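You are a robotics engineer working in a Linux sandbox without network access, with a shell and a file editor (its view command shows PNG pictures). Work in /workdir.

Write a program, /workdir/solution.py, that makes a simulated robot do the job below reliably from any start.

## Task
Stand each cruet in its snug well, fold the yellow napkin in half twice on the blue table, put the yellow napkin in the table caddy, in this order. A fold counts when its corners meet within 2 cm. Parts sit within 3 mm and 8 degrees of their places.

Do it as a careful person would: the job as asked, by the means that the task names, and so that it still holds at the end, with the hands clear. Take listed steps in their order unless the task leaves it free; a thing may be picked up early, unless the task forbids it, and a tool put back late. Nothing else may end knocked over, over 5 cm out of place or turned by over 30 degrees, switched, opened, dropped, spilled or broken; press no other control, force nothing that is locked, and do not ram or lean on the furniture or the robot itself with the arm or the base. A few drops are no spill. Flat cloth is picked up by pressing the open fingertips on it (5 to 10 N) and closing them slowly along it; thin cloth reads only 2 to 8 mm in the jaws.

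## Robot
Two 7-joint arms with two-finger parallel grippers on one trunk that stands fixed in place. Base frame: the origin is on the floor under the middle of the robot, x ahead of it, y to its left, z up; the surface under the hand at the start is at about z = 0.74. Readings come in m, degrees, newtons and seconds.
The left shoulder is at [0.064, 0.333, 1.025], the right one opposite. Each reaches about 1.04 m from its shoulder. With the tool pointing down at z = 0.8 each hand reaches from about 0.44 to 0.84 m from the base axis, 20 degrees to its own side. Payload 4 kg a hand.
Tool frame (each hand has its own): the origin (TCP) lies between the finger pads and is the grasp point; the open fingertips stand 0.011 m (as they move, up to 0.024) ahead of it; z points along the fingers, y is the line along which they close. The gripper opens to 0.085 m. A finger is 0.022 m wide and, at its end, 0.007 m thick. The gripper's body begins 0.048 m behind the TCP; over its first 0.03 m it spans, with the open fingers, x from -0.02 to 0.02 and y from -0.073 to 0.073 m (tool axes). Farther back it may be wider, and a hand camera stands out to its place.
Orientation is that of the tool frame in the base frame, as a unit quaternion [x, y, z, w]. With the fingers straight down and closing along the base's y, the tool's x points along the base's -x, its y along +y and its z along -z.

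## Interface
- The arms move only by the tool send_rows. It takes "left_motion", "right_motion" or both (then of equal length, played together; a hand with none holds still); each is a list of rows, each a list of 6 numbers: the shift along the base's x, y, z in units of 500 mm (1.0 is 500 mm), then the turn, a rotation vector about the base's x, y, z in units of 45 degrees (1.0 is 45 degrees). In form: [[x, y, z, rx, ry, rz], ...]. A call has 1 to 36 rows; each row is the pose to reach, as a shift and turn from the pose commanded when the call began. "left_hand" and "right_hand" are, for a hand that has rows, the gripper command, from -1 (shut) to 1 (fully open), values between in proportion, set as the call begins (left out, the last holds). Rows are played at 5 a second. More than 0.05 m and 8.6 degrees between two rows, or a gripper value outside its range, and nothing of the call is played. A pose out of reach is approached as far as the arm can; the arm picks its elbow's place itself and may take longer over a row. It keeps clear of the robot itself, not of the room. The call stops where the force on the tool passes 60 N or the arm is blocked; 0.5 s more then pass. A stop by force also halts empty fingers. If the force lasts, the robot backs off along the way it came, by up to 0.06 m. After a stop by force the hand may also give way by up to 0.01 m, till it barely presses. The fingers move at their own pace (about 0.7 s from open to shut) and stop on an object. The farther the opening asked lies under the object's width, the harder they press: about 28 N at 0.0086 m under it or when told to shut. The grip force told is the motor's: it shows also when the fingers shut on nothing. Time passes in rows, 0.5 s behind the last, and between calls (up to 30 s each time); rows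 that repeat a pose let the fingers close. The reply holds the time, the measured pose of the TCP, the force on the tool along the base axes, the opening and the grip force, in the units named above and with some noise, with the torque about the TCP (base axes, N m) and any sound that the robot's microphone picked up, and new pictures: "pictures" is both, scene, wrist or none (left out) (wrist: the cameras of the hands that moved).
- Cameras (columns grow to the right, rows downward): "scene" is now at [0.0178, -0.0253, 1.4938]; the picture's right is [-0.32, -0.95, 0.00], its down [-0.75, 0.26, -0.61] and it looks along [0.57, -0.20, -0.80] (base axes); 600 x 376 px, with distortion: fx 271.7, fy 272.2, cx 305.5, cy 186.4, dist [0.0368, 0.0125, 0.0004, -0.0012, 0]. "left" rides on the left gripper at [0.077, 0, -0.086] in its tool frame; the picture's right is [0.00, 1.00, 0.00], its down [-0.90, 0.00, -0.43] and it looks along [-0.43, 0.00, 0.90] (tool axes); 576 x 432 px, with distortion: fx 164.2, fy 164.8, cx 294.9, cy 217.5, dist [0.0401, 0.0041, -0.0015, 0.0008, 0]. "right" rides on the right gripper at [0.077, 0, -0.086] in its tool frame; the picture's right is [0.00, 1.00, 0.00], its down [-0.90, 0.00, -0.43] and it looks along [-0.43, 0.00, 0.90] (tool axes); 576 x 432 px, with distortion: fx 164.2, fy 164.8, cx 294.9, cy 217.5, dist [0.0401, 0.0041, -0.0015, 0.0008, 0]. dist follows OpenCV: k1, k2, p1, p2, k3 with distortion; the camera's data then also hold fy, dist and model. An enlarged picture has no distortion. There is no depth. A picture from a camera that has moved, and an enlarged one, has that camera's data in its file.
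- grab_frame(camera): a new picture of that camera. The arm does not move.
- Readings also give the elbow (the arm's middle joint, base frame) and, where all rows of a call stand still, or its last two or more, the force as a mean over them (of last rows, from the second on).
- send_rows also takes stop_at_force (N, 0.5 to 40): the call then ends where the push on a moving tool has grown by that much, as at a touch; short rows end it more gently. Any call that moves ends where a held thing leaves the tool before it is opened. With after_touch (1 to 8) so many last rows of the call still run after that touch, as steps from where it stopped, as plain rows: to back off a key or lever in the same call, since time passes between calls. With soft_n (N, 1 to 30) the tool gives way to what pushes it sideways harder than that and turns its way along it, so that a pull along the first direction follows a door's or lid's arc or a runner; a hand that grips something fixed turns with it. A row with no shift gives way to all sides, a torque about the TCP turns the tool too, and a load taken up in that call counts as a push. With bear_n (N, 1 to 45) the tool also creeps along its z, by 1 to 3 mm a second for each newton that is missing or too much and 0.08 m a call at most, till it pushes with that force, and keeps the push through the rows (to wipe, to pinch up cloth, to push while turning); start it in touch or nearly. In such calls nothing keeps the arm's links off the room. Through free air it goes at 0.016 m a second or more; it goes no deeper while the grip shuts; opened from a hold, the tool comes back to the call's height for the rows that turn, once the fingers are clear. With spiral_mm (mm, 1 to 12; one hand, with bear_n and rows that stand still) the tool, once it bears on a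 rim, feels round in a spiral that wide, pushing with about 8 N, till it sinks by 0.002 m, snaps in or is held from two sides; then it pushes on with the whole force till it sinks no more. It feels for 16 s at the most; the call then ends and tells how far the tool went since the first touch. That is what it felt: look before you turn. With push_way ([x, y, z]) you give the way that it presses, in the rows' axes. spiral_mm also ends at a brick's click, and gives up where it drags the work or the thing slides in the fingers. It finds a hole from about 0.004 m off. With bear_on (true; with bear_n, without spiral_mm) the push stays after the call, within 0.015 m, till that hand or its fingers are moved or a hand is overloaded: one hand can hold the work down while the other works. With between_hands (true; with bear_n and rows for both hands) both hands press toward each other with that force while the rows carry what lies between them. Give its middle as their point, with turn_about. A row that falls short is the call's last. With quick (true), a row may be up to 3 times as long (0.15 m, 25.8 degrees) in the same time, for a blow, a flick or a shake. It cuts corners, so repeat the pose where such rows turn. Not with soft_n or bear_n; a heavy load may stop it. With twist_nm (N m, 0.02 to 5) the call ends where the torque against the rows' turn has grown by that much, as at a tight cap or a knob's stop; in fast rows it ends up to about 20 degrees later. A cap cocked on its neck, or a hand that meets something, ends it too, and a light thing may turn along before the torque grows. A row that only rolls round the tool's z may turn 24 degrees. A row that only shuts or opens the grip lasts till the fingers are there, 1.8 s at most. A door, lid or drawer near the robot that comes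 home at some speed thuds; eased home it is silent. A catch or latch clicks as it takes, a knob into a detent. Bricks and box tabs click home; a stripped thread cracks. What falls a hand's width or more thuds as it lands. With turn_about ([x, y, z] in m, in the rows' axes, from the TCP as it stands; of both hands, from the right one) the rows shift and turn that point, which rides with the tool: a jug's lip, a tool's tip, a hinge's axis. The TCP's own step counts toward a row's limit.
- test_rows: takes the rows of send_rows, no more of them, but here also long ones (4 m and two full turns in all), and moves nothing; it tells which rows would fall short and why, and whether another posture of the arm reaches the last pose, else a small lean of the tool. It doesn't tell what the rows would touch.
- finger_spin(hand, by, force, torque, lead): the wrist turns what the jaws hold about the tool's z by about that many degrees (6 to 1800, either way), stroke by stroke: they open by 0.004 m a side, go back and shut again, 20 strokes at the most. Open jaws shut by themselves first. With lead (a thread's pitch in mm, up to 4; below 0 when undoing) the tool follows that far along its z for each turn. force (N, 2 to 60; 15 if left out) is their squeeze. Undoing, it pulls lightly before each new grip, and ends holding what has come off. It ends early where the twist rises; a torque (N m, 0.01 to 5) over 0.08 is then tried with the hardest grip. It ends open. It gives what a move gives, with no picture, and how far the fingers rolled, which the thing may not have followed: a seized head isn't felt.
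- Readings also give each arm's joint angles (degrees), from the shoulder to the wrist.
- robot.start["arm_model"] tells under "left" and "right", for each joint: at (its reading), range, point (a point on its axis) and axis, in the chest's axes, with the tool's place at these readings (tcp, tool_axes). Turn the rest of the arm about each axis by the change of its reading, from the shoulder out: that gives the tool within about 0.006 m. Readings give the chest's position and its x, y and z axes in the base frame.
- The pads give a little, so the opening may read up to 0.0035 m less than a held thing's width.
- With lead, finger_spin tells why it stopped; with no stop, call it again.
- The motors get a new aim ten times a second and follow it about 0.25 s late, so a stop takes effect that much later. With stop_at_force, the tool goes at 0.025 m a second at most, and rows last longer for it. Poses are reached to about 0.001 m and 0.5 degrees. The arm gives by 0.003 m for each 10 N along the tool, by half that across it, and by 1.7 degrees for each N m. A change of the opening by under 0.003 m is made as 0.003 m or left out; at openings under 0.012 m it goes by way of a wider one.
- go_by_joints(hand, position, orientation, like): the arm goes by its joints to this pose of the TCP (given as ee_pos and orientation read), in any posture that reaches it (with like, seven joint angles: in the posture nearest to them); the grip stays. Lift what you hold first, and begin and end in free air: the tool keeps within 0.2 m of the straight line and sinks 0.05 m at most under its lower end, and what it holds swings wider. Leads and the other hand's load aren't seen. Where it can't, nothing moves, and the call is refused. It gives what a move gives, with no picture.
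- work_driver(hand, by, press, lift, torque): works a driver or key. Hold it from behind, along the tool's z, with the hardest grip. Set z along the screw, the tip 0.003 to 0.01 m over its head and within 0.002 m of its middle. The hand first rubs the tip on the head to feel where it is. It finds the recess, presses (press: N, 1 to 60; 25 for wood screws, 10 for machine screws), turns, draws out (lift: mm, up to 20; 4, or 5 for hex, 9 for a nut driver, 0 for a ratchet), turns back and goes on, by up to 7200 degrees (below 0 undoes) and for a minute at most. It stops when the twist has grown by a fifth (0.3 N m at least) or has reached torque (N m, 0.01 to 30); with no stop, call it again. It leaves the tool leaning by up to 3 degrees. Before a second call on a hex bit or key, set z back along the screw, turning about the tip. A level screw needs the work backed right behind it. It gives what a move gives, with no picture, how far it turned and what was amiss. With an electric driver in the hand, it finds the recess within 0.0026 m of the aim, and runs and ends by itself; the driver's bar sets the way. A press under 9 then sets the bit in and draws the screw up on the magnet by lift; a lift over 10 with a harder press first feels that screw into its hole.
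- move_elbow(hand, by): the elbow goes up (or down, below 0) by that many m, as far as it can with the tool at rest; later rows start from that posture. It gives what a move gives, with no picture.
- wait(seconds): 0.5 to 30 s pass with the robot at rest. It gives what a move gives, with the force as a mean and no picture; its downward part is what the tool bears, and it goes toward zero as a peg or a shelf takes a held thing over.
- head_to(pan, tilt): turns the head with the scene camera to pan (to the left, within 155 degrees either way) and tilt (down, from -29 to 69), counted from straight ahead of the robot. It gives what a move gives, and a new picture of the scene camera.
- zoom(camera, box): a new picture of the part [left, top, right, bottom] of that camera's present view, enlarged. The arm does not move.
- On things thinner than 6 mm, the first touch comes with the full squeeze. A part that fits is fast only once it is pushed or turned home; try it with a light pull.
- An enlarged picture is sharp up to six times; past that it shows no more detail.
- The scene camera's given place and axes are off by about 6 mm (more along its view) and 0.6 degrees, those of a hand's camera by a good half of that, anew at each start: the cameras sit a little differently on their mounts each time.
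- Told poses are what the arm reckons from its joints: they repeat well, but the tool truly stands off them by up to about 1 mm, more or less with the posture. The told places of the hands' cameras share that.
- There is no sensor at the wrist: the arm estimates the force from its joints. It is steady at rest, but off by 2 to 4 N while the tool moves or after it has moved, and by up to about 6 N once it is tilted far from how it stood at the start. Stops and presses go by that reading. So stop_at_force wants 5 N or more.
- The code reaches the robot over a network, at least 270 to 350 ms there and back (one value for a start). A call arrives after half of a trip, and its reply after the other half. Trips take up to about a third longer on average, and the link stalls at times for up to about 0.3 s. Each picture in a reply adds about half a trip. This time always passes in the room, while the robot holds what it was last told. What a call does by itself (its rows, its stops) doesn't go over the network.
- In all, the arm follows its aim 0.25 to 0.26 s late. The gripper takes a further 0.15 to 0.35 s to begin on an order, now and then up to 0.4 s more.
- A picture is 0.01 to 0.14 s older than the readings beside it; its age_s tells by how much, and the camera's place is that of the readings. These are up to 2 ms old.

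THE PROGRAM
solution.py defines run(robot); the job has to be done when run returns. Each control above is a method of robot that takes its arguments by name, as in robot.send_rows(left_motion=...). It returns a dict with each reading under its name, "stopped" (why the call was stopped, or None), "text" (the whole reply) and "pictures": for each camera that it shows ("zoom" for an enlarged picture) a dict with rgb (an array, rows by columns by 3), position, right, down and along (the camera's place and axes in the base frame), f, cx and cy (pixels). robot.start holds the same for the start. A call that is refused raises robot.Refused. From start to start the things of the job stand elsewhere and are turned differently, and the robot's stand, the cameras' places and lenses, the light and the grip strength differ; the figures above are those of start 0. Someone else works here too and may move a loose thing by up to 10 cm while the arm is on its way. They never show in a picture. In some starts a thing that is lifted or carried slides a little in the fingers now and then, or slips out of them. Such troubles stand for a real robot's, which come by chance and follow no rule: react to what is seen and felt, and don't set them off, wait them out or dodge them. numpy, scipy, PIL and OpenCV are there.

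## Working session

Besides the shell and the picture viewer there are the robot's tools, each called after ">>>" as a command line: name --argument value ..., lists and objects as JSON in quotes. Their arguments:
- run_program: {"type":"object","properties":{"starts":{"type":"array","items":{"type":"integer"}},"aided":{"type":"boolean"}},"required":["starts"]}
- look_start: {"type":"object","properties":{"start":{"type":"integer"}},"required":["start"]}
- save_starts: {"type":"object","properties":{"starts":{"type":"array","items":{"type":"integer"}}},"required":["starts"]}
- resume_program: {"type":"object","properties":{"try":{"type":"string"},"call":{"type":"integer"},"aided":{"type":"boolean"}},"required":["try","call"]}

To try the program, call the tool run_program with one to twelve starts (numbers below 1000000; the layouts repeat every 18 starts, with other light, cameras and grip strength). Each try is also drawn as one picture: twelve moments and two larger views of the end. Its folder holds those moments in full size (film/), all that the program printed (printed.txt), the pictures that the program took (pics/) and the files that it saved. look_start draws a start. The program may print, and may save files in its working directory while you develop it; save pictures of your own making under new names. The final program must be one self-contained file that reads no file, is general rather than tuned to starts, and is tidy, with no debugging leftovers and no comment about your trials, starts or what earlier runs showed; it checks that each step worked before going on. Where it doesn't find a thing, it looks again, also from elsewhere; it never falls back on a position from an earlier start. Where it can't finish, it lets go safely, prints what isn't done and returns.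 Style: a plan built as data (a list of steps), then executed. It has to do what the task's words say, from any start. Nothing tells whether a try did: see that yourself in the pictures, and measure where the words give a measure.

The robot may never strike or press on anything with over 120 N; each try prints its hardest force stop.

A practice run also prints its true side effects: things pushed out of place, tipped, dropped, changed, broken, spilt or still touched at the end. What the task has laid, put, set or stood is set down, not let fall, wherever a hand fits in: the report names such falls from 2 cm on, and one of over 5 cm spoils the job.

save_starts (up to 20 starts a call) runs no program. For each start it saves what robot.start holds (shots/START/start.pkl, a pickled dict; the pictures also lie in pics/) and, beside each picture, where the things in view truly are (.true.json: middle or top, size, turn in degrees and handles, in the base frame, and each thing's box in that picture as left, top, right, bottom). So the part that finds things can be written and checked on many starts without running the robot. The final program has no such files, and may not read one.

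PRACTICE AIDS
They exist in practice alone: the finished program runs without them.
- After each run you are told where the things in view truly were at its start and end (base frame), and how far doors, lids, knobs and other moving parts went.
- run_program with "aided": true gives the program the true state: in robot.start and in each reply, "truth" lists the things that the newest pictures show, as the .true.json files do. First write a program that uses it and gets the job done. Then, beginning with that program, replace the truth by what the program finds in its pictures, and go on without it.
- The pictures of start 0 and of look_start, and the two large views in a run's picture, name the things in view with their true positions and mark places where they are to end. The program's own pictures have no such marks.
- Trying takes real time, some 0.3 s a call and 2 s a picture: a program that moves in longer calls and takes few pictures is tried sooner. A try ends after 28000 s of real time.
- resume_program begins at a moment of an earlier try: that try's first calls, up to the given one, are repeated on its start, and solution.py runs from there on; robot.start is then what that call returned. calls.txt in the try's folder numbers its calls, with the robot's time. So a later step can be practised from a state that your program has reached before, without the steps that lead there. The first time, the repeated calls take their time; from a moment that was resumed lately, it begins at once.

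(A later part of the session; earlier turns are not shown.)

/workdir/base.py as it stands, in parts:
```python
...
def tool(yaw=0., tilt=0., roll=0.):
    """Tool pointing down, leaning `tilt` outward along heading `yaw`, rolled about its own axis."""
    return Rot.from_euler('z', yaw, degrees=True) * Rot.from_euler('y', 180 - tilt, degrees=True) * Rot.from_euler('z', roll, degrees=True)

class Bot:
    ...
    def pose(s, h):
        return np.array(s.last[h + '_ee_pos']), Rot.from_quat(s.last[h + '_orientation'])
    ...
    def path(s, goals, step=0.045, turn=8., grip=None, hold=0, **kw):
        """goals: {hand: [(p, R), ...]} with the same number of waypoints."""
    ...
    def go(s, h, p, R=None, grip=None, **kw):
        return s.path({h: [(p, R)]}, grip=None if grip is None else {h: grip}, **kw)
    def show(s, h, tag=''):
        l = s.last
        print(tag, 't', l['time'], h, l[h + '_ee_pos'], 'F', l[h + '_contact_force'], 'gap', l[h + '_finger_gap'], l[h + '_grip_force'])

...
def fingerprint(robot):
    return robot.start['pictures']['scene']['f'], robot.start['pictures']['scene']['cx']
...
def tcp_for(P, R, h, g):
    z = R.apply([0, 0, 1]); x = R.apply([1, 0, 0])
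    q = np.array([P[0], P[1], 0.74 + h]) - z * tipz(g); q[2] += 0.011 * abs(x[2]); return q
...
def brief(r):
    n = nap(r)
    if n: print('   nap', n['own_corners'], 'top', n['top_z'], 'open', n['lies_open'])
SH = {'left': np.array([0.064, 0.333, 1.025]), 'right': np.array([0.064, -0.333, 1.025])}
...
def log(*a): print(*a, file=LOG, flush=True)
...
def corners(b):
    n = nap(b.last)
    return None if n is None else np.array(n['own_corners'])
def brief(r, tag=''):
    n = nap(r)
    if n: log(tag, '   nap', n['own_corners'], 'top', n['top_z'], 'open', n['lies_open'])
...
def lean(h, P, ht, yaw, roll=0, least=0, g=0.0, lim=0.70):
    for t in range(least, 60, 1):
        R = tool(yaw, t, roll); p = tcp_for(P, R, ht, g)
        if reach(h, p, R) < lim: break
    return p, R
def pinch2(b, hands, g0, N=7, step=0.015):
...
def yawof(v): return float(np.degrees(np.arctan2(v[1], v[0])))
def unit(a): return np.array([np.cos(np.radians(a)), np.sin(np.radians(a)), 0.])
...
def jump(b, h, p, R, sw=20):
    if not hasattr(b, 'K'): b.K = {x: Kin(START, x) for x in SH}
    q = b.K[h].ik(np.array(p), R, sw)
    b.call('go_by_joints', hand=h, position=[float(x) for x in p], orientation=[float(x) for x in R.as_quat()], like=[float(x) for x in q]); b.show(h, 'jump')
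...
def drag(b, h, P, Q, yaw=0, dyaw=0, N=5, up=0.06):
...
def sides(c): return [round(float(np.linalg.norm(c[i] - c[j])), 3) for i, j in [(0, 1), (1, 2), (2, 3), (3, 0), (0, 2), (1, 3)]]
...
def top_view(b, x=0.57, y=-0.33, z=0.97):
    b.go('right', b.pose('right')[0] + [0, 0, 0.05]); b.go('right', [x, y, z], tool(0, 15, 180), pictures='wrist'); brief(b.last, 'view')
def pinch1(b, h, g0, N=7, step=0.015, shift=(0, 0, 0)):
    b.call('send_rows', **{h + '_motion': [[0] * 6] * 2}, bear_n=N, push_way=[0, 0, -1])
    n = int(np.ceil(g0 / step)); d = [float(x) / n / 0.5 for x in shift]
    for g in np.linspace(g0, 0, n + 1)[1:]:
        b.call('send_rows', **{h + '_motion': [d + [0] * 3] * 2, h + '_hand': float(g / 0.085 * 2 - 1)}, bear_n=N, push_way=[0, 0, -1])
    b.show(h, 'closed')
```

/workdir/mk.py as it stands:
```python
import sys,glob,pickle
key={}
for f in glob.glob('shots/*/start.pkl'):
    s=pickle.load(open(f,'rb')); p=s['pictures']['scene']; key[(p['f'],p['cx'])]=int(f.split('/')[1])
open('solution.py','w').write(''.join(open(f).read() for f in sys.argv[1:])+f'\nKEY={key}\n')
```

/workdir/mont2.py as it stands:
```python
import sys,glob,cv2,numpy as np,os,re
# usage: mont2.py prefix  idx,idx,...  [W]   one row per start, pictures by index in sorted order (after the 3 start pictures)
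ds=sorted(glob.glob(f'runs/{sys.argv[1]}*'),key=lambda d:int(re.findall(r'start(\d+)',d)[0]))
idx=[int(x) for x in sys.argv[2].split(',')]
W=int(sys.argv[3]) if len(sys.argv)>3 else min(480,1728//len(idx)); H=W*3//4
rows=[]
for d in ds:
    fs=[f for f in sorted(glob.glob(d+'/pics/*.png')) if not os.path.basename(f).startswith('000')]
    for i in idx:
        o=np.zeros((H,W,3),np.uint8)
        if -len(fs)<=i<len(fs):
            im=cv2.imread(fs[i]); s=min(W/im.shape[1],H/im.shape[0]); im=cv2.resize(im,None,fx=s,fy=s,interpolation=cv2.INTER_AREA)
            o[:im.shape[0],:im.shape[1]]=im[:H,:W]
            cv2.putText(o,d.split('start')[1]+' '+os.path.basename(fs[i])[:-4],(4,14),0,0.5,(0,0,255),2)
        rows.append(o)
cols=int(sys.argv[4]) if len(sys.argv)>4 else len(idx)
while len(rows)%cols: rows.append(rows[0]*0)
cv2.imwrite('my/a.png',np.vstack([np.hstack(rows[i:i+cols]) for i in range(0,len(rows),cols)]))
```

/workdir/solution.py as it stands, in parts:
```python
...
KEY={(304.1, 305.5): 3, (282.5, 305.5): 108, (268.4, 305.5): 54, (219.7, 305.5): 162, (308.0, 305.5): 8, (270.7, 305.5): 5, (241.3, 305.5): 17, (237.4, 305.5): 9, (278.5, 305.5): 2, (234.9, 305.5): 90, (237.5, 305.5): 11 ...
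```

```bash
cd /workdir; grep -h "^\[\|closed\|SHORT" runs/009_start{0,18}/log.txt | cut -c1-120; python3 mont2.py 009 -9,-8,-6,-5,-3,-1 288
```

```text
[0.33, 0.333, 0.188, 0.315, 0.445, 0.366]
[0.322, 0.297, 0.261, 0.321, 0.458, 0.386]
[0.318, 0.318, 0.264, 0.325, 0.476, 0.384]
[0.317, 0.316, 0.259, 0.327, 0.476, 0.381]
[0.335, 0.324, 0.269, 0.321, 0.477, 0.4]
[0.328, 0.307, 0.26, 0.326, 0.466, 0.392]
closed t 85.1 left [0.6579, -0.2303, 0.7666] F [-1.4, -0.6, 6.9] gap 0.0048 5.4 q [29.4, 76.6, -10.2, 35.0, -27.8, 51.3,
closed t 85.1 right [0.6613, -0.4557, 0.7651] F [0.0, 0.4, 7.2] gap 0.0052 4.5 q [-12.9, 57.2, -2.1, 67.4, 2.2, 54.9, -7
SHORT left 0.011 []
SHORT right 0.006 []
[0.33, 0.333, 0.188, 0.314, 0.444, 0.366]
[0.33, 0.332, 0.197, 0.314, 0.45, 0.366]
[0.323, 0.3, 0.261, 0.322, 0.463, 0.384]
[0.318, 0.3, 0.261, 0.326, 0.463, 0.384]
[0.338, 0.336, 0.268, 0.326, 0.49, 0.4]
[0.338, 0.334, 0.271, 0.326, 0.49, 0.4]
SHORT right 0.006 []
[0.334, 0.312, 0.265, 0.332, 0.477, 0.395]
SHORT right 0.006 []
[0.329, 0.312, 0.265, 0.329, 0.474, 0.395]
closed t 96.9 left [0.6683, -0.2252, 0.765] F [-0.7, -0.5, 6.2] gap 0.0015 35.8 q [26.0, 78.7, -10.3, 35.6, -39.3, 51.5,
closed t 96.9 right [0.6638, -0.4534, 0.7652] F [-1.3, 1.6, 7.7] gap 0.0021 35.8 q [-11.0, 57.4, 1.6, 66.7, -1.9, 55.6, 
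SHORT left 0.009 []
SHORT right 0.008 []
```

View /workdir/my/a.png

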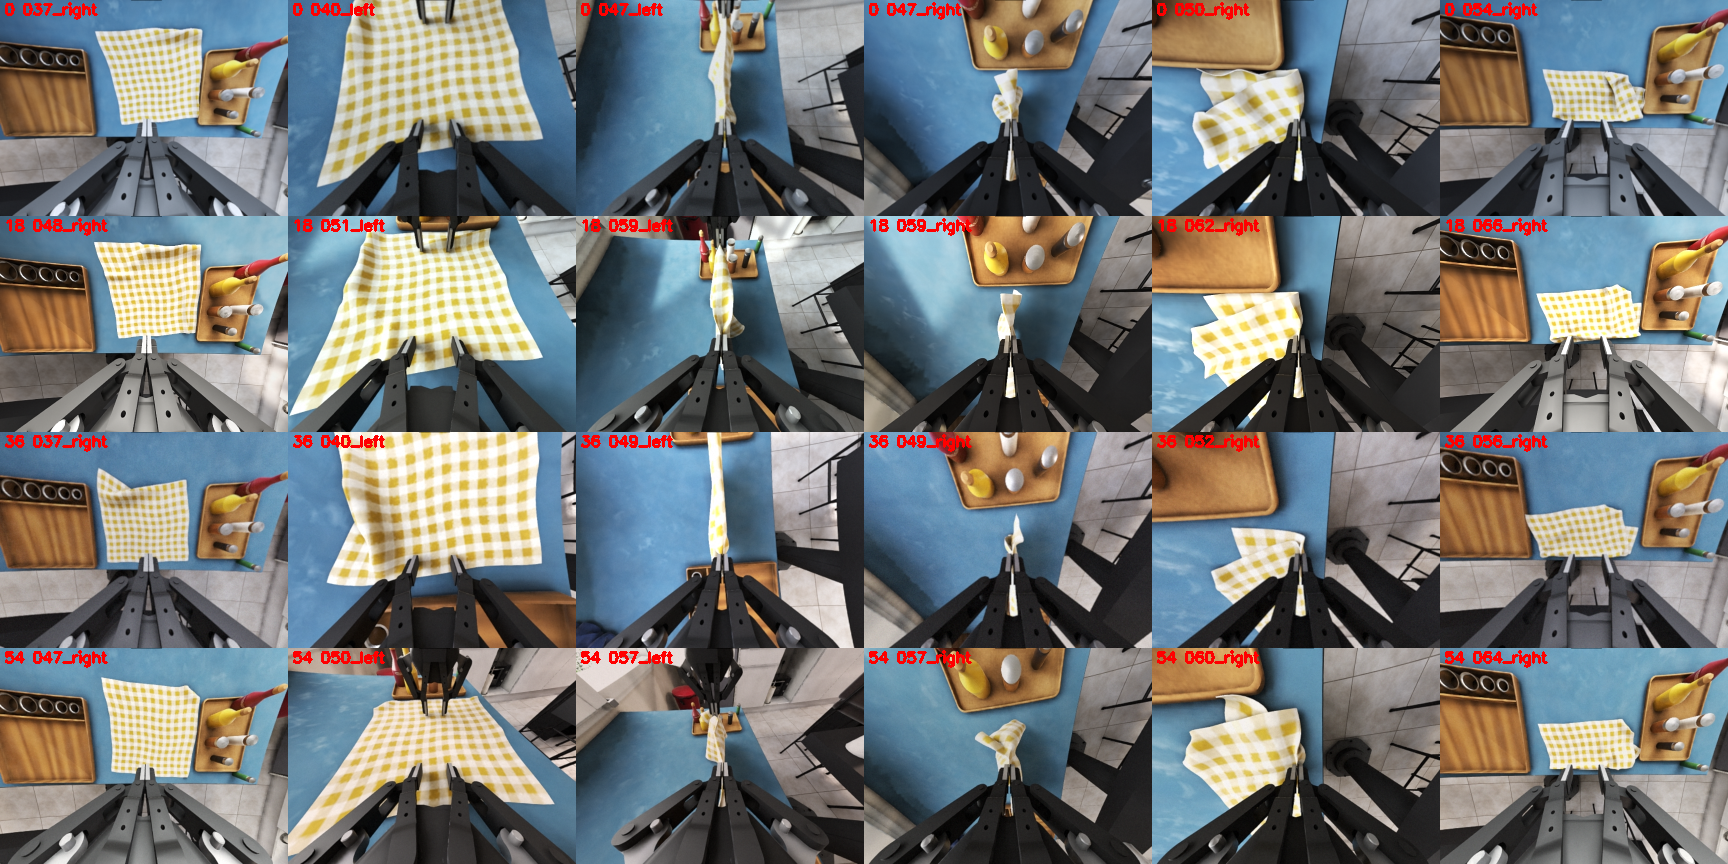

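```bash
cd /workdir; cat >> base.py <<'EOF'
def flat(v):
    v = np.array(v, float); v[2] = 0; return v / np.linalg.norm(v)
def fold1(b, g=0.04, s0=0.006, ins=0.035, sweep=False, yc=-0.325, xe=0.48):
    c = corners(b); ins0 = np.array([-0.004, -0.02, 0])
    drag(b, 'right', c[1] + ins0, np.array([c[2][0], -0.17, 0]) + ins0, -10)
    c = corners(b); e = flat(c[1] - c[2]); yaw = yawof(e) - 180; n = unit(yaw + 90)
    PL = c[1] - e * ins + n * (s0 + g / 2); PR = c[2] + e * ins + n * (s0 + g / 2); span = np.linalg.norm(PL - PR)
    pl, RL = lean('left', PL, 0.004, yaw, 180, g=g); pr, RR = lean('right', PR, 0.004, yaw, 180, g=g)
    b.go('right', pr + [0, 0, 0.12], RR, grip=g)
    jump(b, 'left', pl + [-0.05, 0.1, 0.2], RL, 10)
    b.path({'left': [(pl + [0, 0, 0.08], RL), (pl, RL)], 'right': [(pr + [0, 0, 0.04], RR), (pr, RR)]}, grip={'left': g, 'right': g}, hold=2, pictures='wrist')
    pinch2(b, ['left', 'right'], g); brief(b.last)
    def both(x, ht): return {'left': lean('left', [x, yc + span / 2], ht, -90, 180), 'right': lean('right', [x, yc - span / 2], ht, -90, 180)}
    def run_(pts, **k):
        w = [both(*p) for p in pts]
        b.path({h: [q[h] for q in w] for h in ['left', 'right']}, **k); b.show('left'); b.show('right'); brief(b.last)
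    b.path({h: [(b.pose(h)[0] + [0, 0, 0.04], None)] for h in SH}, step=0.012, grip={'left': 0, 'right': 0})
    run_([(0.52, 0.2), (0.48, 0.33), (xe - 0.05, 0.33)], step=0.025, hold=4, pictures='wrist')
    run_([(xe - 0.02, 0.29), (xe + 0.19, 0.125)], step=0.02, hold=2, pictures='wrist')
    c = corners(b); log('bottom', sides(c)[3])
    mid = (c[0] + c[3]) / 2; e = flat(c[0] - c[3]); yaw = yawof(e) - 180; n = unit(yaw + 90)
    T = {'left': mid + e * span / 2 + n * (s0 + g), 'right': mid - e * span / 2 + n * (s0 + g)}
    b.path({h: [lean(h, T[h] + n * 0.10, 0.085, yaw, 180), lean(h, T[h] + n * 0.02, 0.025, yaw, 180), lean(h, T[h], 0.008, yaw, 180)] for h in T}, step=0.015, hold=2, pictures='wrist'); brief(b.last, 'down')
    b.path({h: [(b.pose(h)[0] - n * 0.03, None)] for h in T}, grip={h: 0.06 for h in T}, hold=3, step=0.008)
    if sweep: b.path({h: [(b.pose(h)[0] - n * 0.05 - [0, 0, 0.004], None)] for h in T}, step=0.01)
    b.path({h: [(b.pose(h)[0] + [0, 0, 0.08], None)] for h in T}, step=0.02)
    b.path({'left': [([0.42, 0.1, 1.02], None)], 'right': [([0.52, -0.33, 0.93], tool(0, 15, 180))]}, pictures='wrist'); brief(b.last, 'end')
    c = corners(b); print('gaps', (c[1] - c[0]).round(3), (c[2] - c[3]).round(3), 'widths', sides(c)[3], sides(c)[1])
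def spread4(c): return round(float(max(np.linalg.norm(a - d) for a in c for d in c)), 3)
EOF
cat > e6.py <<'EOF'
def run(robot):
    b = Bot(robot); k = KEY[fingerprint(robot)] // 18
    jump(b,'right',[0.52,-0.45,0.98],tool(0,0,180))
    b.go('left', [0.40, 0.15, 1.05], tool(0))
    fold1(b, g=[0.04,0.04,0.04,0.05,0.05,0.032][k], sweep=k%2==1)
    c=corners(b); A=(c[0]+c[1])/2; B=(c[2]+c[3])/2; e=flat(A-B); yaw=yawof(e)-90; n=unit(yaw); R=tool(yaw,0,180)
    mode=['flip','zig','hang','flip','zig','hang'][k]; g=0.05; s0=0.008; dep=[0.075,0.075,0.075,0.04,0.04,0.05][k]
    def at(P,ht,R=R): return (tcp_for(P,R,ht,0),R)
    P=(A+B)/2+n*dep if mode=='hang' else A+n*dep-e*(s0+g/2)
    b.path({'right':[(tcp_for(P,R,0.08,g),R),(tcp_for(P,R,0.008,g),R)]},grip={'right':g},hold=2,pictures='wrist')
    pinch1(b,'right',g)
    b.path({'right':[at(P,0.04)]},step=0.012,grip={'right':0},pictures='wrist'); brief(b.last,'lift')
    if mode=='flip':
        T=B+n*dep+e*(s0+g); M=(P+T)/2
        R2=Rot.from_rotvec(n*np.radians(40))*R
        b.path({'right':[at(M,0.11),(at(T,0.035)[0],R2)]},step=0.015,hold=2,pictures='wrist'); brief(b.last,'over')
        b.path({'right':[(b.pose('right')[0]-e*0.03,None)]},grip={'right':0.06},hold=3,step=0.008)
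    elif mode=='zig':
        Q=A+n*dep-e*0.04
        b.path({'right':[at(P-e*0.05,0.2),at(Q+e*0.03,0.33)]},step=0.025,hold=4,pictures='wrist')
        b.path({'right':[at(Q,0.29),at(Q-e*0.21,0.125)]},step=0.02,hold=2,pictures='wrist'); brief(b.last,'half')
        c=corners(b); T=(c[2]+c[3])/2+n*dep-e*(s0+g)
        b.path({'right':[at(T-e*0.1,0.085),at(T-e*0.02,0.025),at(T,0.012)]},step=0.015,hold=2); brief(b.last,'down')
        b.path({'right':[(b.pose('right')[0]+e*0.03,None)]},grip={'right':0.06},hold=3,step=0.008)
    else:
        b.path({'right':[at(P,0.18),at(P+e*0.06,0.18)]},step=0.015,hold=3,pictures='wrist'); brief(b.last,'hang')
        b.path({'right':[at(P+e*0.04,0.155),at(P-e*0.04,0.09),at(P-e*0.13,0.02),at(P-e*0.14,0.01)]},step=0.015,hold=2,pictures='wrist'); brief(b.last,'down')
        b.path({'right':[(b.pose('right')[0],None)]},grip={'right':0.05},hold=4)
    top_view(b,0.52,-0.33,0.92); c=corners(b); print(mode,spread4(c),c.round(3).tolist())
EOF
python3 mk.py base.py e6.py
```

```text
(no output)
```

>>> run_program --starts '[0,18,36,54,72,90]' --aided true

```text
start 0: the program ran to its end; ended at 87 s after 31 calls; force stops 1, the hardest at 60 N; side effects: none; picture: runs/010_start0/film.png
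truly, at the start (base frame, m): table caddy middle [0.61, 0.027, 0.753], turned -91.0 degrees; oil cruet middle [0.687, -0.572, 0.798], turned 10.0 degrees; vinegar cruet middle [0.732, -0.641, 0.793], turned -144.0 degrees; mustard cruet middle [0.613, -0.571, 0.776], turned 31.0 degrees; salt cruet middle [0.618, -0.639, 0.782], turned -41.0 degrees; pepper cruet middle [0.552, -0.595, 0.779], turned -15.0 degrees; herb cruet middle [0.484, -0.691, 0.77], turned -21.0 degrees; yellow napkin middle [0.66, -0.336, 0.749], its own corners [[0.79, -0.19, 0.741], [0.648, -0.19, 0.741], [0.512, -0.48, 0.741], [0.683, -0.476, 0.741]], 48% lying open; blue table top [0.813, -0.26, 0.74], turned -90.0 degrees; table caddy top [0.577, 0.028, 0.747], turned -91.0 degrees; cork tray middle [0.628, -0.61, 0.747], turned -90.0 degrees
truly, at the end (base frame, m): table caddy middle [0.61, 0.027, 0.753], turned -91.0 degrees; oil cruet middle [0.687, -0.572, 0.798], turned 10.0 degrees; vinegar cruet middle [0.732, -0.641, 0.793], turned -144.0 degrees; mustard cruet middle [0.613, -0.571, 0.776], turned 31.0 degrees; salt cruet middle [0.618, -0.639, 0.782], turned -41.0 degrees; pepper cruet middle [0.552, -0.595, 0.779], turned -15.0 degrees; herb cruet middle [0.484, -0.691, 0.77], turned -21.0 degrees; yellow napkin middle [0.543, -0.285, 0.744], its own corners [[0.425, -0.126, 0.738], [0.478, -0.126, 0.742], [0.516, -0.449, 0.742], [0.491, -0.449, 0.741]], 48% lying open; blue table top [0.813, -0.26, 0.74], turned -90.0 degrees; table caddy top [0.577, 0.028, 0.747], turned -91.0 degrees; cork tray middle [0.628, -0.61, 0.747], turned -90.0 degrees
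SHORT left 0.006
gaps [0.053 0.    0.004] [0.025 0.    0.001] widths 0.33 0.325
stopped: stopped in row 8 (right hand): the force on the tool passed its limit at 60 N (the readings are from after the stop); the commanded pose is now the measured one
SHORT right 0.015
flip 0.336 [[0.425, -0.126, 0.738], [0.478, -0.126, 0.742], [0.516, -0.449, 0.742], [0.491, -0.449, 0.741]]

start 18: the program ran to its end; ended at 105 s after 34 calls; force stops 0; side effects: none; picture: runs/010_start18/film.png
truly, at the start (base frame, m): table caddy middle [0.61, 0.027, 0.753], turned -91.0 degrees; oil cruet middle [0.687, -0.572, 0.798], turned 10.0 degrees; vinegar cruet middle [0.732, -0.641, 0.793], turned -144.0 degrees; mustard cruet middle [0.613, -0.571, 0.776], turned 31.0 degrees; salt cruet middle [0.618, -0.639, 0.782], turned -41.0 degrees; pepper cruet middle [0.552, -0.595, 0.779], turned -15.0 degrees; herb cruet middle [0.484, -0.691, 0.77], turned -21.0 degrees; yellow napkin middle [0.66, -0.337, 0.749], its own corners [[0.79, -0.19, 0.741], [0.648, -0.19, 0.741], [0.512, -0.48, 0.741], [0.683, -0.477, 0.741]], 48% lying open; blue table top [0.813, -0.26, 0.74], turned -90.0 degrees; table caddy top [0.577, 0.028, 0.747], turned -91.0 degrees; cork tray middle [0.628, -0.61, 0.747], turned -90.0 degrees
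truly, at the end (base frame, m): table caddy middle [0.61, 0.027, 0.753], turned -91.0 degrees; oil cruet middle [0.687, -0.572, 0.798], turned 10.0 degrees; vinegar cruet middle [0.732, -0.641, 0.793], turned -144.0 degrees; mustard cruet middle [0.597, -0.564, 0.764], turned 12.0 degrees; salt cruet middle [0.618, -0.639, 0.782], turned -41.0 degrees; pepper cruet middle [0.552, -0.595, 0.779], turned -15.0 degrees; herb cruet middle [0.484, -0.691, 0.77], turned -21.0 degrees; yellow napkin middle [0.539, -0.286, 0.743], its own corners [[0.431, -0.126, 0.74], [0.472, -0.145, 0.742], [0.503, -0.445, 0.742], [0.489, -0.447, 0.741]], 47% lying open; blue table top [0.813, -0.26, 0.74], turned -90.0 degrees; table caddy top [0.577, 0.028, 0.747], turned -91.0 degrees; cork tray middle [0.628, -0.61, 0.747], turned -90.0 degrees
SHORT left 0.007
gaps [ 0.042 -0.018  0.002] [0.014 0.002 0.001] widths 0.327 0.304
SHORT right 0.01
zig 0.327 [[0.431, -0.126, 0.74], [0.472, -0.145, 0.742], [0.503, -0.445, 0.742], [0.489, -0.447, 0.741]]

start 36: the program ran to its end; ended at 101 s after 32 calls; force stops 0; side effects: none; picture: runs/010_start36/film.png
truly, at the start (base frame, m): table caddy middle [0.61, 0.027, 0.753], turned -91.0 degrees; oil cruet middle [0.687, -0.572, 0.798], turned 10.0 degrees; vinegar cruet middle [0.732, -0.641, 0.793], turned -144.0 degrees; mustard cruet middle [0.613, -0.571, 0.776], turned 31.0 degrees; salt cruet middle [0.618, -0.639, 0.782], turned -41.0 degrees; pepper cruet middle [0.552, -0.595, 0.779], turned -15.0 degrees; herb cruet middle [0.484, -0.691, 0.77], turned -21.0 degrees; yellow napkin middle [0.66, -0.337, 0.749], its own corners [[0.79, -0.19, 0.741], [0.648, -0.19, 0.741], [0.512, -0.48, 0.741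], [0.683, -0.477, 0.741]], 48% lying open; blue table top [0.813, -0.26, 0.74], turned -90.0 degrees; table caddy top [0.577, 0.028, 0.747], turned -91.0 degrees; cork tray middle [0.628, -0.61, 0.747], turned -90.0 degrees
truly, at the end (base frame, m): table caddy middle [0.61, 0.027, 0.753], turned -91.0 degrees; oil cruet middle [0.687, -0.572, 0.798], turned 10.0 degrees; vinegar cruet middle [0.732, -0.641, 0.793], turned -144.0 degrees; mustard cruet middle [0.613, -0.571, 0.776], turned 31.0 degrees; salt cruet middle [0.618, -0.639, 0.782], turned -41.0 degrees; pepper cruet middle [0.552, -0.595, 0.779], turned -15.0 degrees; herb cruet middle [0.484, -0.691, 0.77], turned -21.0 degrees; yellow napkin middle [0.557, -0.334, 0.752], its own corners [[0.563, -0.166, 0.741], [0.504, -0.281, 0.754], [0.491, -0.303, 0.76], [0.544, -0.389, 0.74]], 31% lying open; blue table top [0.813, -0.26, 0.74], turned -90.0 degrees; table caddy top [0.577, 0.028, 0.747], turned -91.0 degrees; cork tray middle [0.628, -0.61, 0.747], turned -90.0 degrees
gaps [ 0.048 -0.015  0.003] [ 0.014  0.004 -0.005] widths 0.329 0.306
hang 0.224 [[0.563, -0.166, 0.741], [0.504, -0.281, 0.754], [0.491, -0.303, 0.76], [0.544, -0.389, 0.74]]

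start 54: the program ran to its end; ended at 99 s after 33 calls; force stops 0; side effects: none; picture: runs/010_start54/film.png
truly, at the start (base frame, m): table caddy middle [0.61, 0.027, 0.753], turned -91.0 degrees; oil cruet middle [0.687, -0.572, 0.798], turned 10.0 degrees; vinegar cruet middle [0.732, -0.641, 0.793], turned -144.0 degrees; mustard cruet middle [0.613, -0.571, 0.776], turned 31.0 degrees; salt cruet middle [0.618, -0.639, 0.782], turned -41.0 degrees; pepper cruet middle [0.552, -0.595, 0.779], turned -15.0 degrees; herb cruet middle [0.484, -0.691, 0.77], turned -21.0 degrees; yellow napkin middle [0.66, -0.337, 0.749], its own corners [[0.79, -0.19, 0.741], [0.648, -0.19, 0.741], [0.512, -0.48, 0.741], [0.683, -0.477, 0.741]], 48% lying open; blue table top [0.813, -0.26, 0.74], turned -90.0 degrees; table caddy top [0.577, 0.028, 0.747], turned -91.0 degrees; cork tray middle [0.628, -0.61, 0.747], turned -90.0 degrees
truly, at the end (base frame, m): table caddy middle [0.61, 0.027, 0.753], turned -91.0 degrees; oil cruet middle [0.687, -0.572, 0.798], turned 10.0 degrees; vinegar cruet middle [0.732, -0.641, 0.793], turned -144.0 degrees; mustard cruet middle [0.613, -0.571, 0.776], turned 31.0 degrees; salt cruet middle [0.618, -0.639, 0.782], turned -41.0 degrees; pepper cruet middle [0.552, -0.595, 0.779], turned -15.0 degrees; herb cruet middle [0.484, -0.691, 0.77], turned -21.0 degrees; yellow napkin middle [0.538, -0.372, 0.749], its own corners [[0.447, -0.315, 0.742], [0.529, -0.378, 0.757], [0.534, -0.452, 0.741], [0.482, -0.424, 0.741]], 25% lying open; blue table top [0.813, -0.26, 0.74], turned -90.0 degrees; table caddy top [0.577, 0.028, 0.747], turned -91.0 degrees; cork tray middle [0.628, -0.61, 0.747], turned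 -90.0 degrees
gaps [ 0.068 -0.023 -0.001] [ 0.041 -0.029  0.   ] widths 0.3 0.311
flip 0.162 [[0.447, -0.315, 0.742], [0.529, -0.378, 0.757], [0.534, -0.452, 0.741], [0.482, -0.424, 0.741]]

start 72: the program ran to its end; ended at 103 s after 34 calls; force stops 0; side effects: none; picture: runs/010_start72/film.png
truly, at the start (base frame, m): table caddy middle [0.61, 0.027, 0.753], turned -91.0 degrees; oil cruet middle [0.687, -0.572, 0.798], turned 10.0 degrees; vinegar cruet middle [0.732, -0.641, 0.793], turned -144.0 degrees; mustard cruet middle [0.613, -0.571, 0.776], turned 31.0 degrees; salt cruet middle [0.618, -0.639, 0.782], turned -41.0 degrees; pepper cruet middle [0.552, -0.595, 0.779], turned -15.0 degrees; herb cruet middle [0.484, -0.691, 0.77], turned -21.0 degrees; yellow napkin middle [0.66, -0.337, 0.749], its own corners [[0.79, -0.19, 0.741], [0.648, -0.19, 0.741], [0.512, -0.48, 0.741], [0.683, -0.477, 0.741]], 48% lying open; blue table top [0.813, -0.26, 0.74], turned -90.0 degrees; table caddy top [0.577, 0.028, 0.747], turned -91.0 degrees
truly, at the end (base frame, m): table caddy middle [0.61, 0.027, 0.753], turned -91.0 degrees; oil cruet middle [0.687, -0.572, 0.798], turned 10.0 degrees; vinegar cruet middle [0.732, -0.641, 0.793], turned -144.0 degrees; mustard cruet middle [0.613, -0.571, 0.776], turned 31.0 degrees; salt cruet middle [0.618, -0.639, 0.782], turned -41.0 degrees; pepper cruet middle [0.552, -0.595, 0.779], turned -15.0 degrees; herb cruet middle [0.484, -0.691, 0.77], turned -21.0 degrees; yellow napkin middle [0.559, -0.289, 0.752], its own corners [[0.509, -0.261, 0.772], [0.58, -0.268, 0.744], [0.544, -0.206, 0.744], [0.498, -0.197, 0.741]], 22% lying open; blue table top [0.813, -0.26, 0.74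], turned -90.0 degrees; table caddy top [0.577, 0.028, 0.747], turned -91.0 degrees; cork tray middle [0.628, -0.61, 0.747], turned -90.0 degrees
gaps [ 0.122 -0.005  0.001] [ 0.056 -0.034  0.   ] widths 0.298 0.327
zig 0.109 [[0.509, -0.261, 0.772], [0.58, -0.268, 0.744], [0.544, -0.206, 0.744], [0.498, -0.197, 0.741]]

start 90: the program ran to its end; ended at 103 s after 33 calls; force stops 0; side effects: none; picture: runs/010_start90/film.png
truly, at the start (base frame, m): table caddy middle [0.61, 0.027, 0.753], turned -91.0 degrees; oil cruet middle [0.687, -0.572, 0.798], turned 10.0 degrees; vinegar cruet middle [0.732, -0.641, 0.793], turned -144.0 degrees; mustard cruet middle [0.613, -0.571, 0.776], turned 31.0 degrees; salt cruet middle [0.618, -0.639, 0.782], turned -41.0 degrees; pepper cruet middle [0.552, -0.595, 0.779], turned -15.0 degrees; herb cruet middle [0.484, -0.691, 0.77], turned -21.0 degrees; yellow napkin middle [0.66, -0.336, 0.749], its own corners [[0.79, -0.19, 0.741], [0.648, -0.19, 0.741], [0.512, -0.48, 0.741], [0.683, -0.476, 0.741]], 48% lying open; blue table top [0.813, -0.26, 0.74], turned -90.0 degrees; table caddy top [0.577, 0.028, 0.747], turned -91.0 degrees; cork tray middle [0.628, -0.61, 0.747], turned -90.0 degrees
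truly, at the end (base frame, m): table caddy middle [0.61, 0.027, 0.753], turned -91.0 degrees; oil cruet middle [0.687, -0.572, 0.798], turned 10.0 degrees; vinegar cruet middle [0.732, -0.641, 0.793], turned -144.0 degrees; mustard cruet middle [0.613, -0.571, 0.776], turned 31.0 degrees; salt cruet middle [0.618, -0.639, 0.782], turned -41.0 degrees; pepper cruet middle [0.552, -0.595, 0.779], turned -15.0 degrees; herb cruet middle [0.484, -0.691, 0.77], turned -21.0 degrees; yellow napkin middle [0.517, -0.369, 0.748], its own corners [[0.41, -0.283, 0.719], [0.456, -0.296, 0.749], [0.444, -0.329, 0.742], [0.452, -0.3, 0.741]], 27% lying open; blue table top [0.813, -0.26, 0.74], turned -90.0 degrees; table caddy top [0.577, 0.028, 0.747], turned -91.0 degrees; cork tray middle [0.628, -0.61, 0.747], turned -90.0 degrees
SHORT left 0.008
gaps [ 0.03  -0.02   0.049] [ 0.011 -0.003  0.   ] widths 0.326 0.303
hang 0.062 [[0.41, -0.283, 0.719], [0.456, -0.296, 0.749], [0.444, -0.329, 0.742], [0.452, -0.3, 0.741]]
```

```bash
cd /workdir; grep -h "closed\|bottom" runs/010_start{0,18,36,54,72,90}/log.txt | sed 's/ q .*//; s/\[[^]]*\] F//' | paste - - - - | cut -c1-220;  python3 mont2.py 010 3,6,7,10,12,14,15,-1 432 4
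```

```text
closed t 39.2 left  [-0.2, -0.1, 6.9] gap 0.002 27.5	closed t 39.2 right  [-1.7, 1.0, 7.8] gap 0.002 28.0	bottom 0.326	closed t 74.6 right  [-0.4, -3.2, -1.3] gap 0.0 20.7
closed t 43.4 left  [0.4, 0.3, 6.9] gap 0.0021 13.7	closed t 43.4 right  [-0.7, 1.4, 7.7] gap 0.0021 36.2	bottom 0.326	closed t 81.8 right  [-2.9, 4.0, 6.8] gap 0.0 28.9
closed t 42.6 left  [0.1, 0.6, 7.1] gap 0.0021 31.1	closed t 42.6 right  [0.2, -0.6, 7.5] gap 0.0024 6.9	bottom 0.325	closed t 83.0 right  [0.8, -0.1, 6.8] gap 0.0049 4.7
closed t 44.9 left  [-0.6, 0.5, 7.0] gap 0.0019 30.1	closed t 44.9 right  [-2.0, -0.2, 7.6] gap 0.0024 9.2	bottom 0.264	closed t 86.4 right  [0.0, 0.2, 7.4] gap 0.0049 7.7
closed t 42.1 left  [-1.2, 1.4, 7.1] gap 0.0021 41.5	closed t 42.1 right  [-2.1, -2.0, 6.1] gap 0.0024 6.4	bottom 0.266	closed t 81.7 right  [-1.6, -0.2, 6.8] gap 0.0063 13.4
closed t 46.4 left  [0.9, -0.7, 7.0] gap 0.0022 5.3	closed t 46.4 right  [-1.5, 0.7, 6.9] gap 0.0014 28.7	bottom 0.325	closed t 85.7 right  [-0.1, 0.4, 5.4] gap 0.0079 28.7
```

View /workdir/my/a.png

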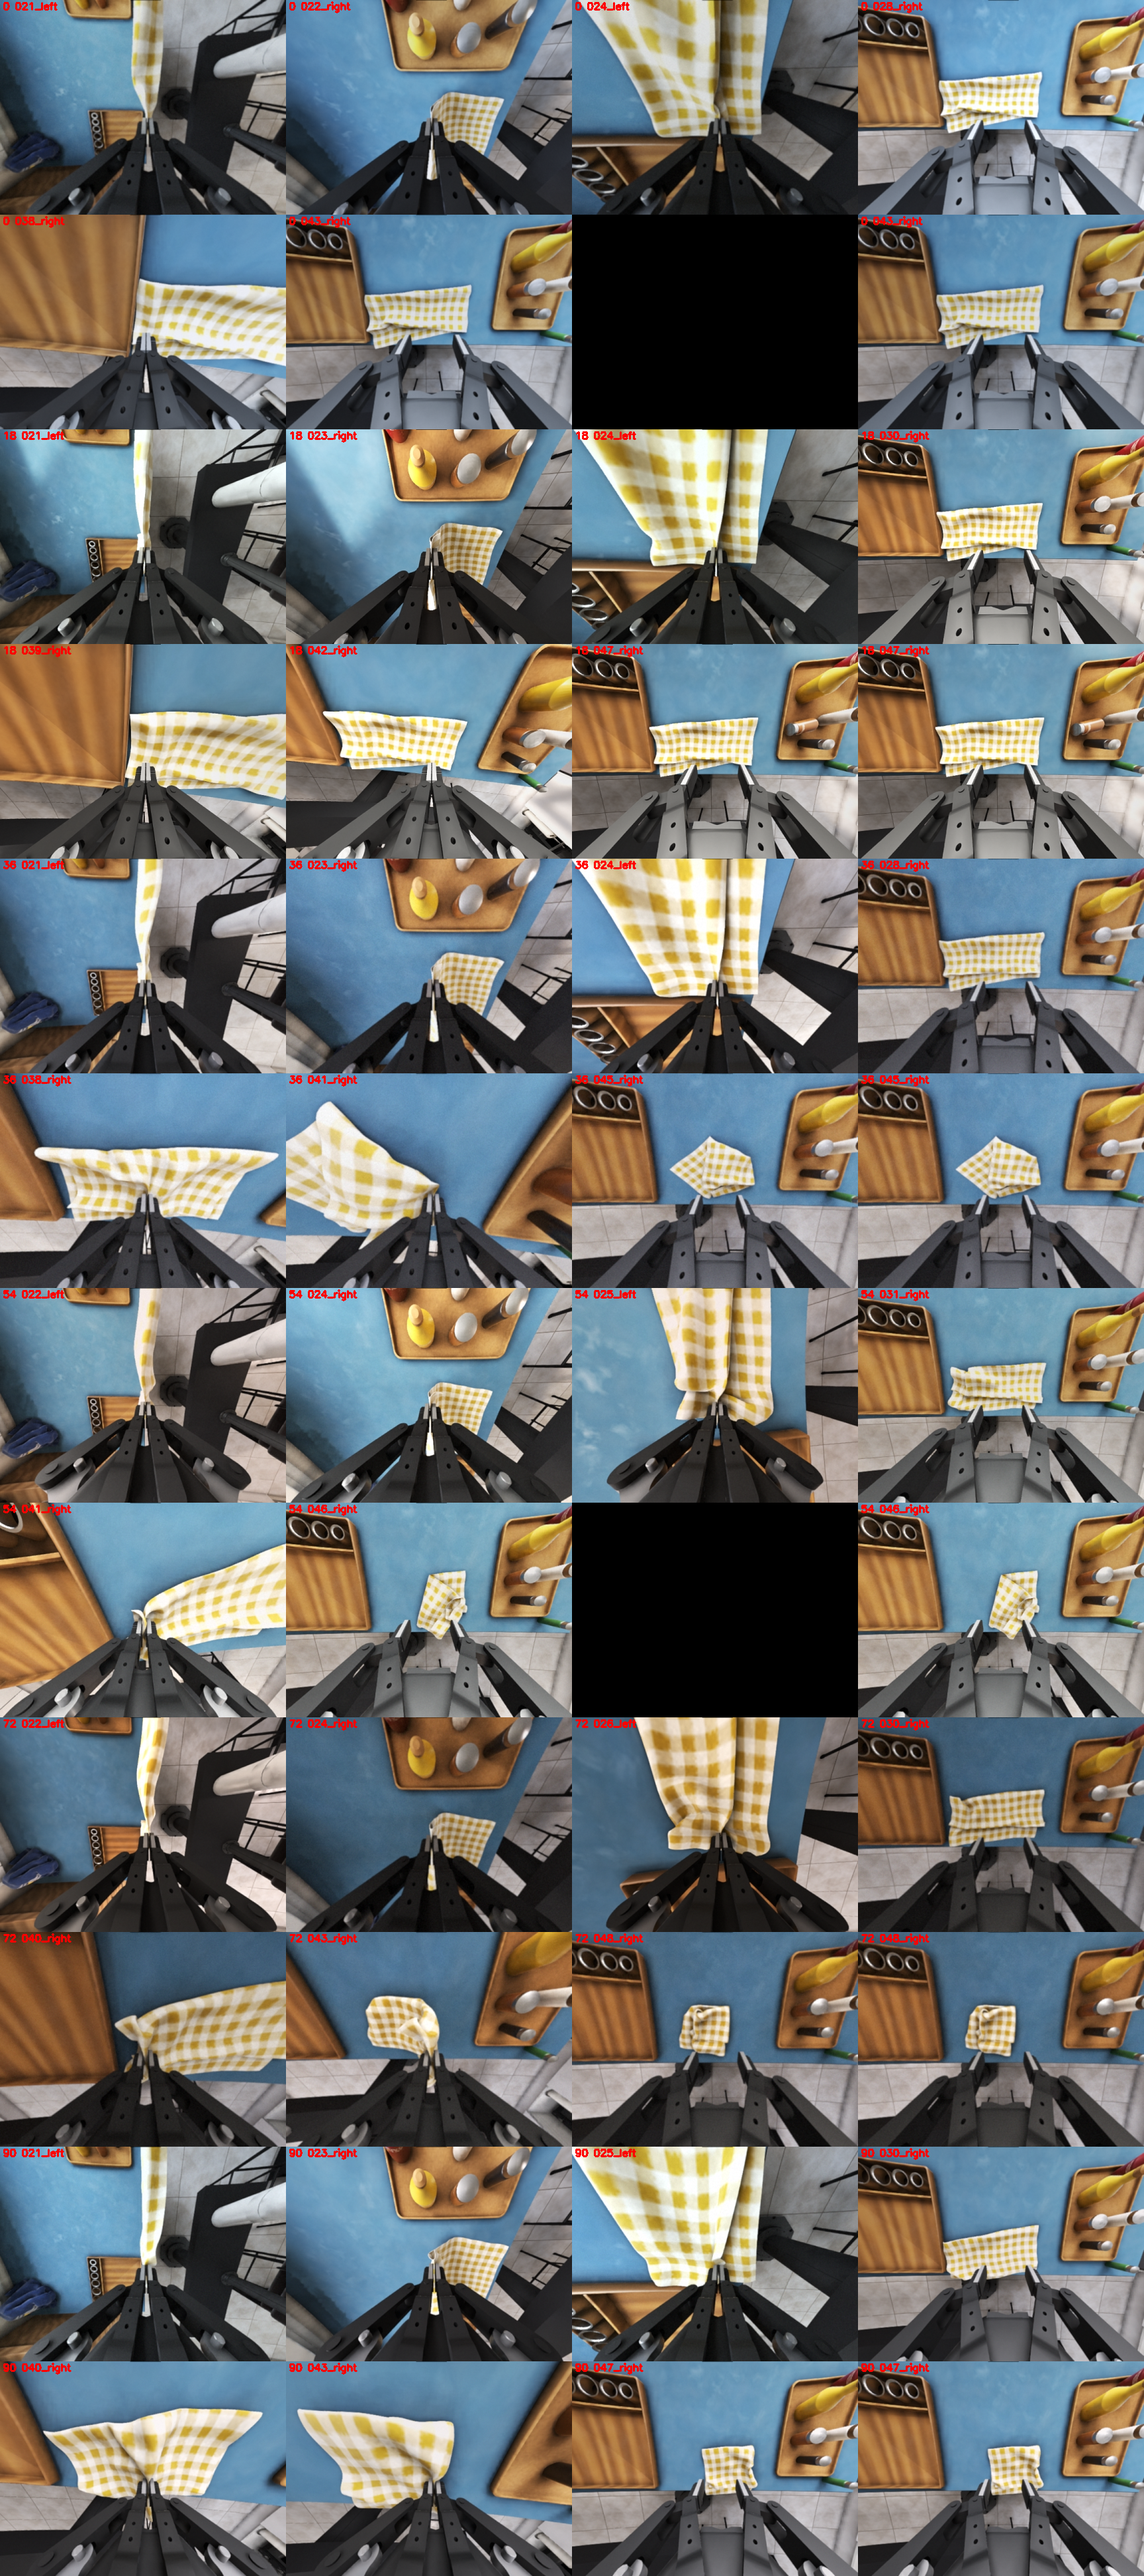

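```bash
cd /workdir; sed 's/ q .*//' runs/010_start0/log.txt | head -24 | cut -c1-150; python3 -c "
import cv2,numpy as np,glob
d='runs/010_start0/pics/'
fs=sorted(glob.glob(d+'*.png'))[3:]
print([f[-13:] for f in fs])
cv2.imwrite('my/a.png',np.hstack([cv2.imread(fs[i]) for i in [0,1,2]]))"
```

```text
jump t 7.9 right [0.52, -0.45, 0.9796] F [1.3, -0.8, -1.9] gap 0.0852 0.1
dragged t 17.7 right [0.5093, -0.1903, 0.7652] F [4.4, -0.1, 3.3] gap 0.0 21.0
drag    nap [[0.781, -0.18, 0.741], [0.509, -0.168, 0.741], [0.502, -0.5, 0.741], [0.683, -0.476, 0.741]] top 0.779 open 0.7
jump t 29.5 left [0.4839, -0.1019, 0.9658] F [-0.5, 0.2, -0.2] gap 0.0852 0.1
bear t 33.6 left [0.5358, -0.2032, 0.7639] F [0.3, 0.8, 6.1] gap 0.0404 0.8
bear t 33.6 right [0.5299, -0.4655, 0.7636] F [-2.7, 0.0, 7.4] gap 0.0404 1.0
closed t 39.2 left [0.5355, -0.2035, 0.7655] F [-0.2, -0.1, 6.9] gap 0.002 27.5
closed t 39.2 right [0.5301, -0.4653, 0.7654] F [-1.7, 1.0, 7.8] gap 0.002 28.0
    nap [[0.783, -0.18, 0.741], [0.525, -0.171, 0.742], [0.513, -0.497, 0.741], [0.684, -0.476, 0.741]] top 0.778 open 0.66
SHORT left 0.006 []
 t 45.7 left [0.4306, -0.1899, 1.0954] F [0.2, 0.2, -0.1] gap 0.002 27.7
 t 45.7 right [0.4299, -0.456, 1.0933] F [0.4, -1.4, -1.0] gap 0.002 27.6
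    nap [[0.444, -0.125, 0.786], [0.421, -0.161, 1.061], [0.417, -0.488, 1.058], [0.43, -0.449, 0.786]] top 1.089 open 0.12
 t 50.6 left [0.6698, -0.1791, 0.8907] F [1.0, -1.4, -1.5] gap 0.002 27.8
 t 50.6 right [0.6695, -0.4562, 0.8888] F [0.9, -0.3, -1.2] gap 0.002 28.5
    nap [[0.458, -0.125, 0.741], [0.659, -0.167, 0.848], [0.657, -0.488, 0.854], [0.468, -0.451, 0.741]] top 0.888 open 0.63
bottom 0.326
down    nap [[0.426, -0.126, 0.739], [0.49, -0.123, 0.747], [0.508, -0.448, 0.741], [0.491, -0.448, 0.741]] top 0.771 open 0.47
end    nap [[0.425, -0.126, 0.738], [0.478, -0.126, 0.742], [0.516, -0.449, 0.742], [0.491, -0.449, 0.741]] top 0.768 open 0.48
SHORT right 0.015 ['stopped in row 8 (right hand): the force on the tool passed its limit at 60 N (the readings are from after the stop); the commande
closed t 74.6 right [0.5307, -0.1449, 0.7705] F [-0.4, -3.2, -1.3] gap 0.0 20.7
lift    nap [[0.425, -0.126, 0.738], [0.478, -0.126, 0.742], [0.516, -0.449, 0.742], [0.491, -0.449, 0.741]] top 0.768 open 0.48
over    nap [[0.425, -0.126, 0.738], [0.478, -0.126, 0.742], [0.516, -0.449, 0.742], [0.491, -0.449, 0.741]] top 0.768 open 0.48
view    nap [[0.425, -0.126, 0.738], [0.478, -0.126, 0.742], [0.516, -0.449, 0.742], [0.491, -0.449, 0.741]] top 0.768 open 0.48
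['008_right.png', '/013_left.png', '013_right.png', '/021_left.png', '021_right.png', '/022_left.png', '022_right.png', '/024_left.png', '024_right.png', '/028_left.png', '028_right.png', '030_right.png', '038_right.png', '039_right.png', '043_right.png']
```

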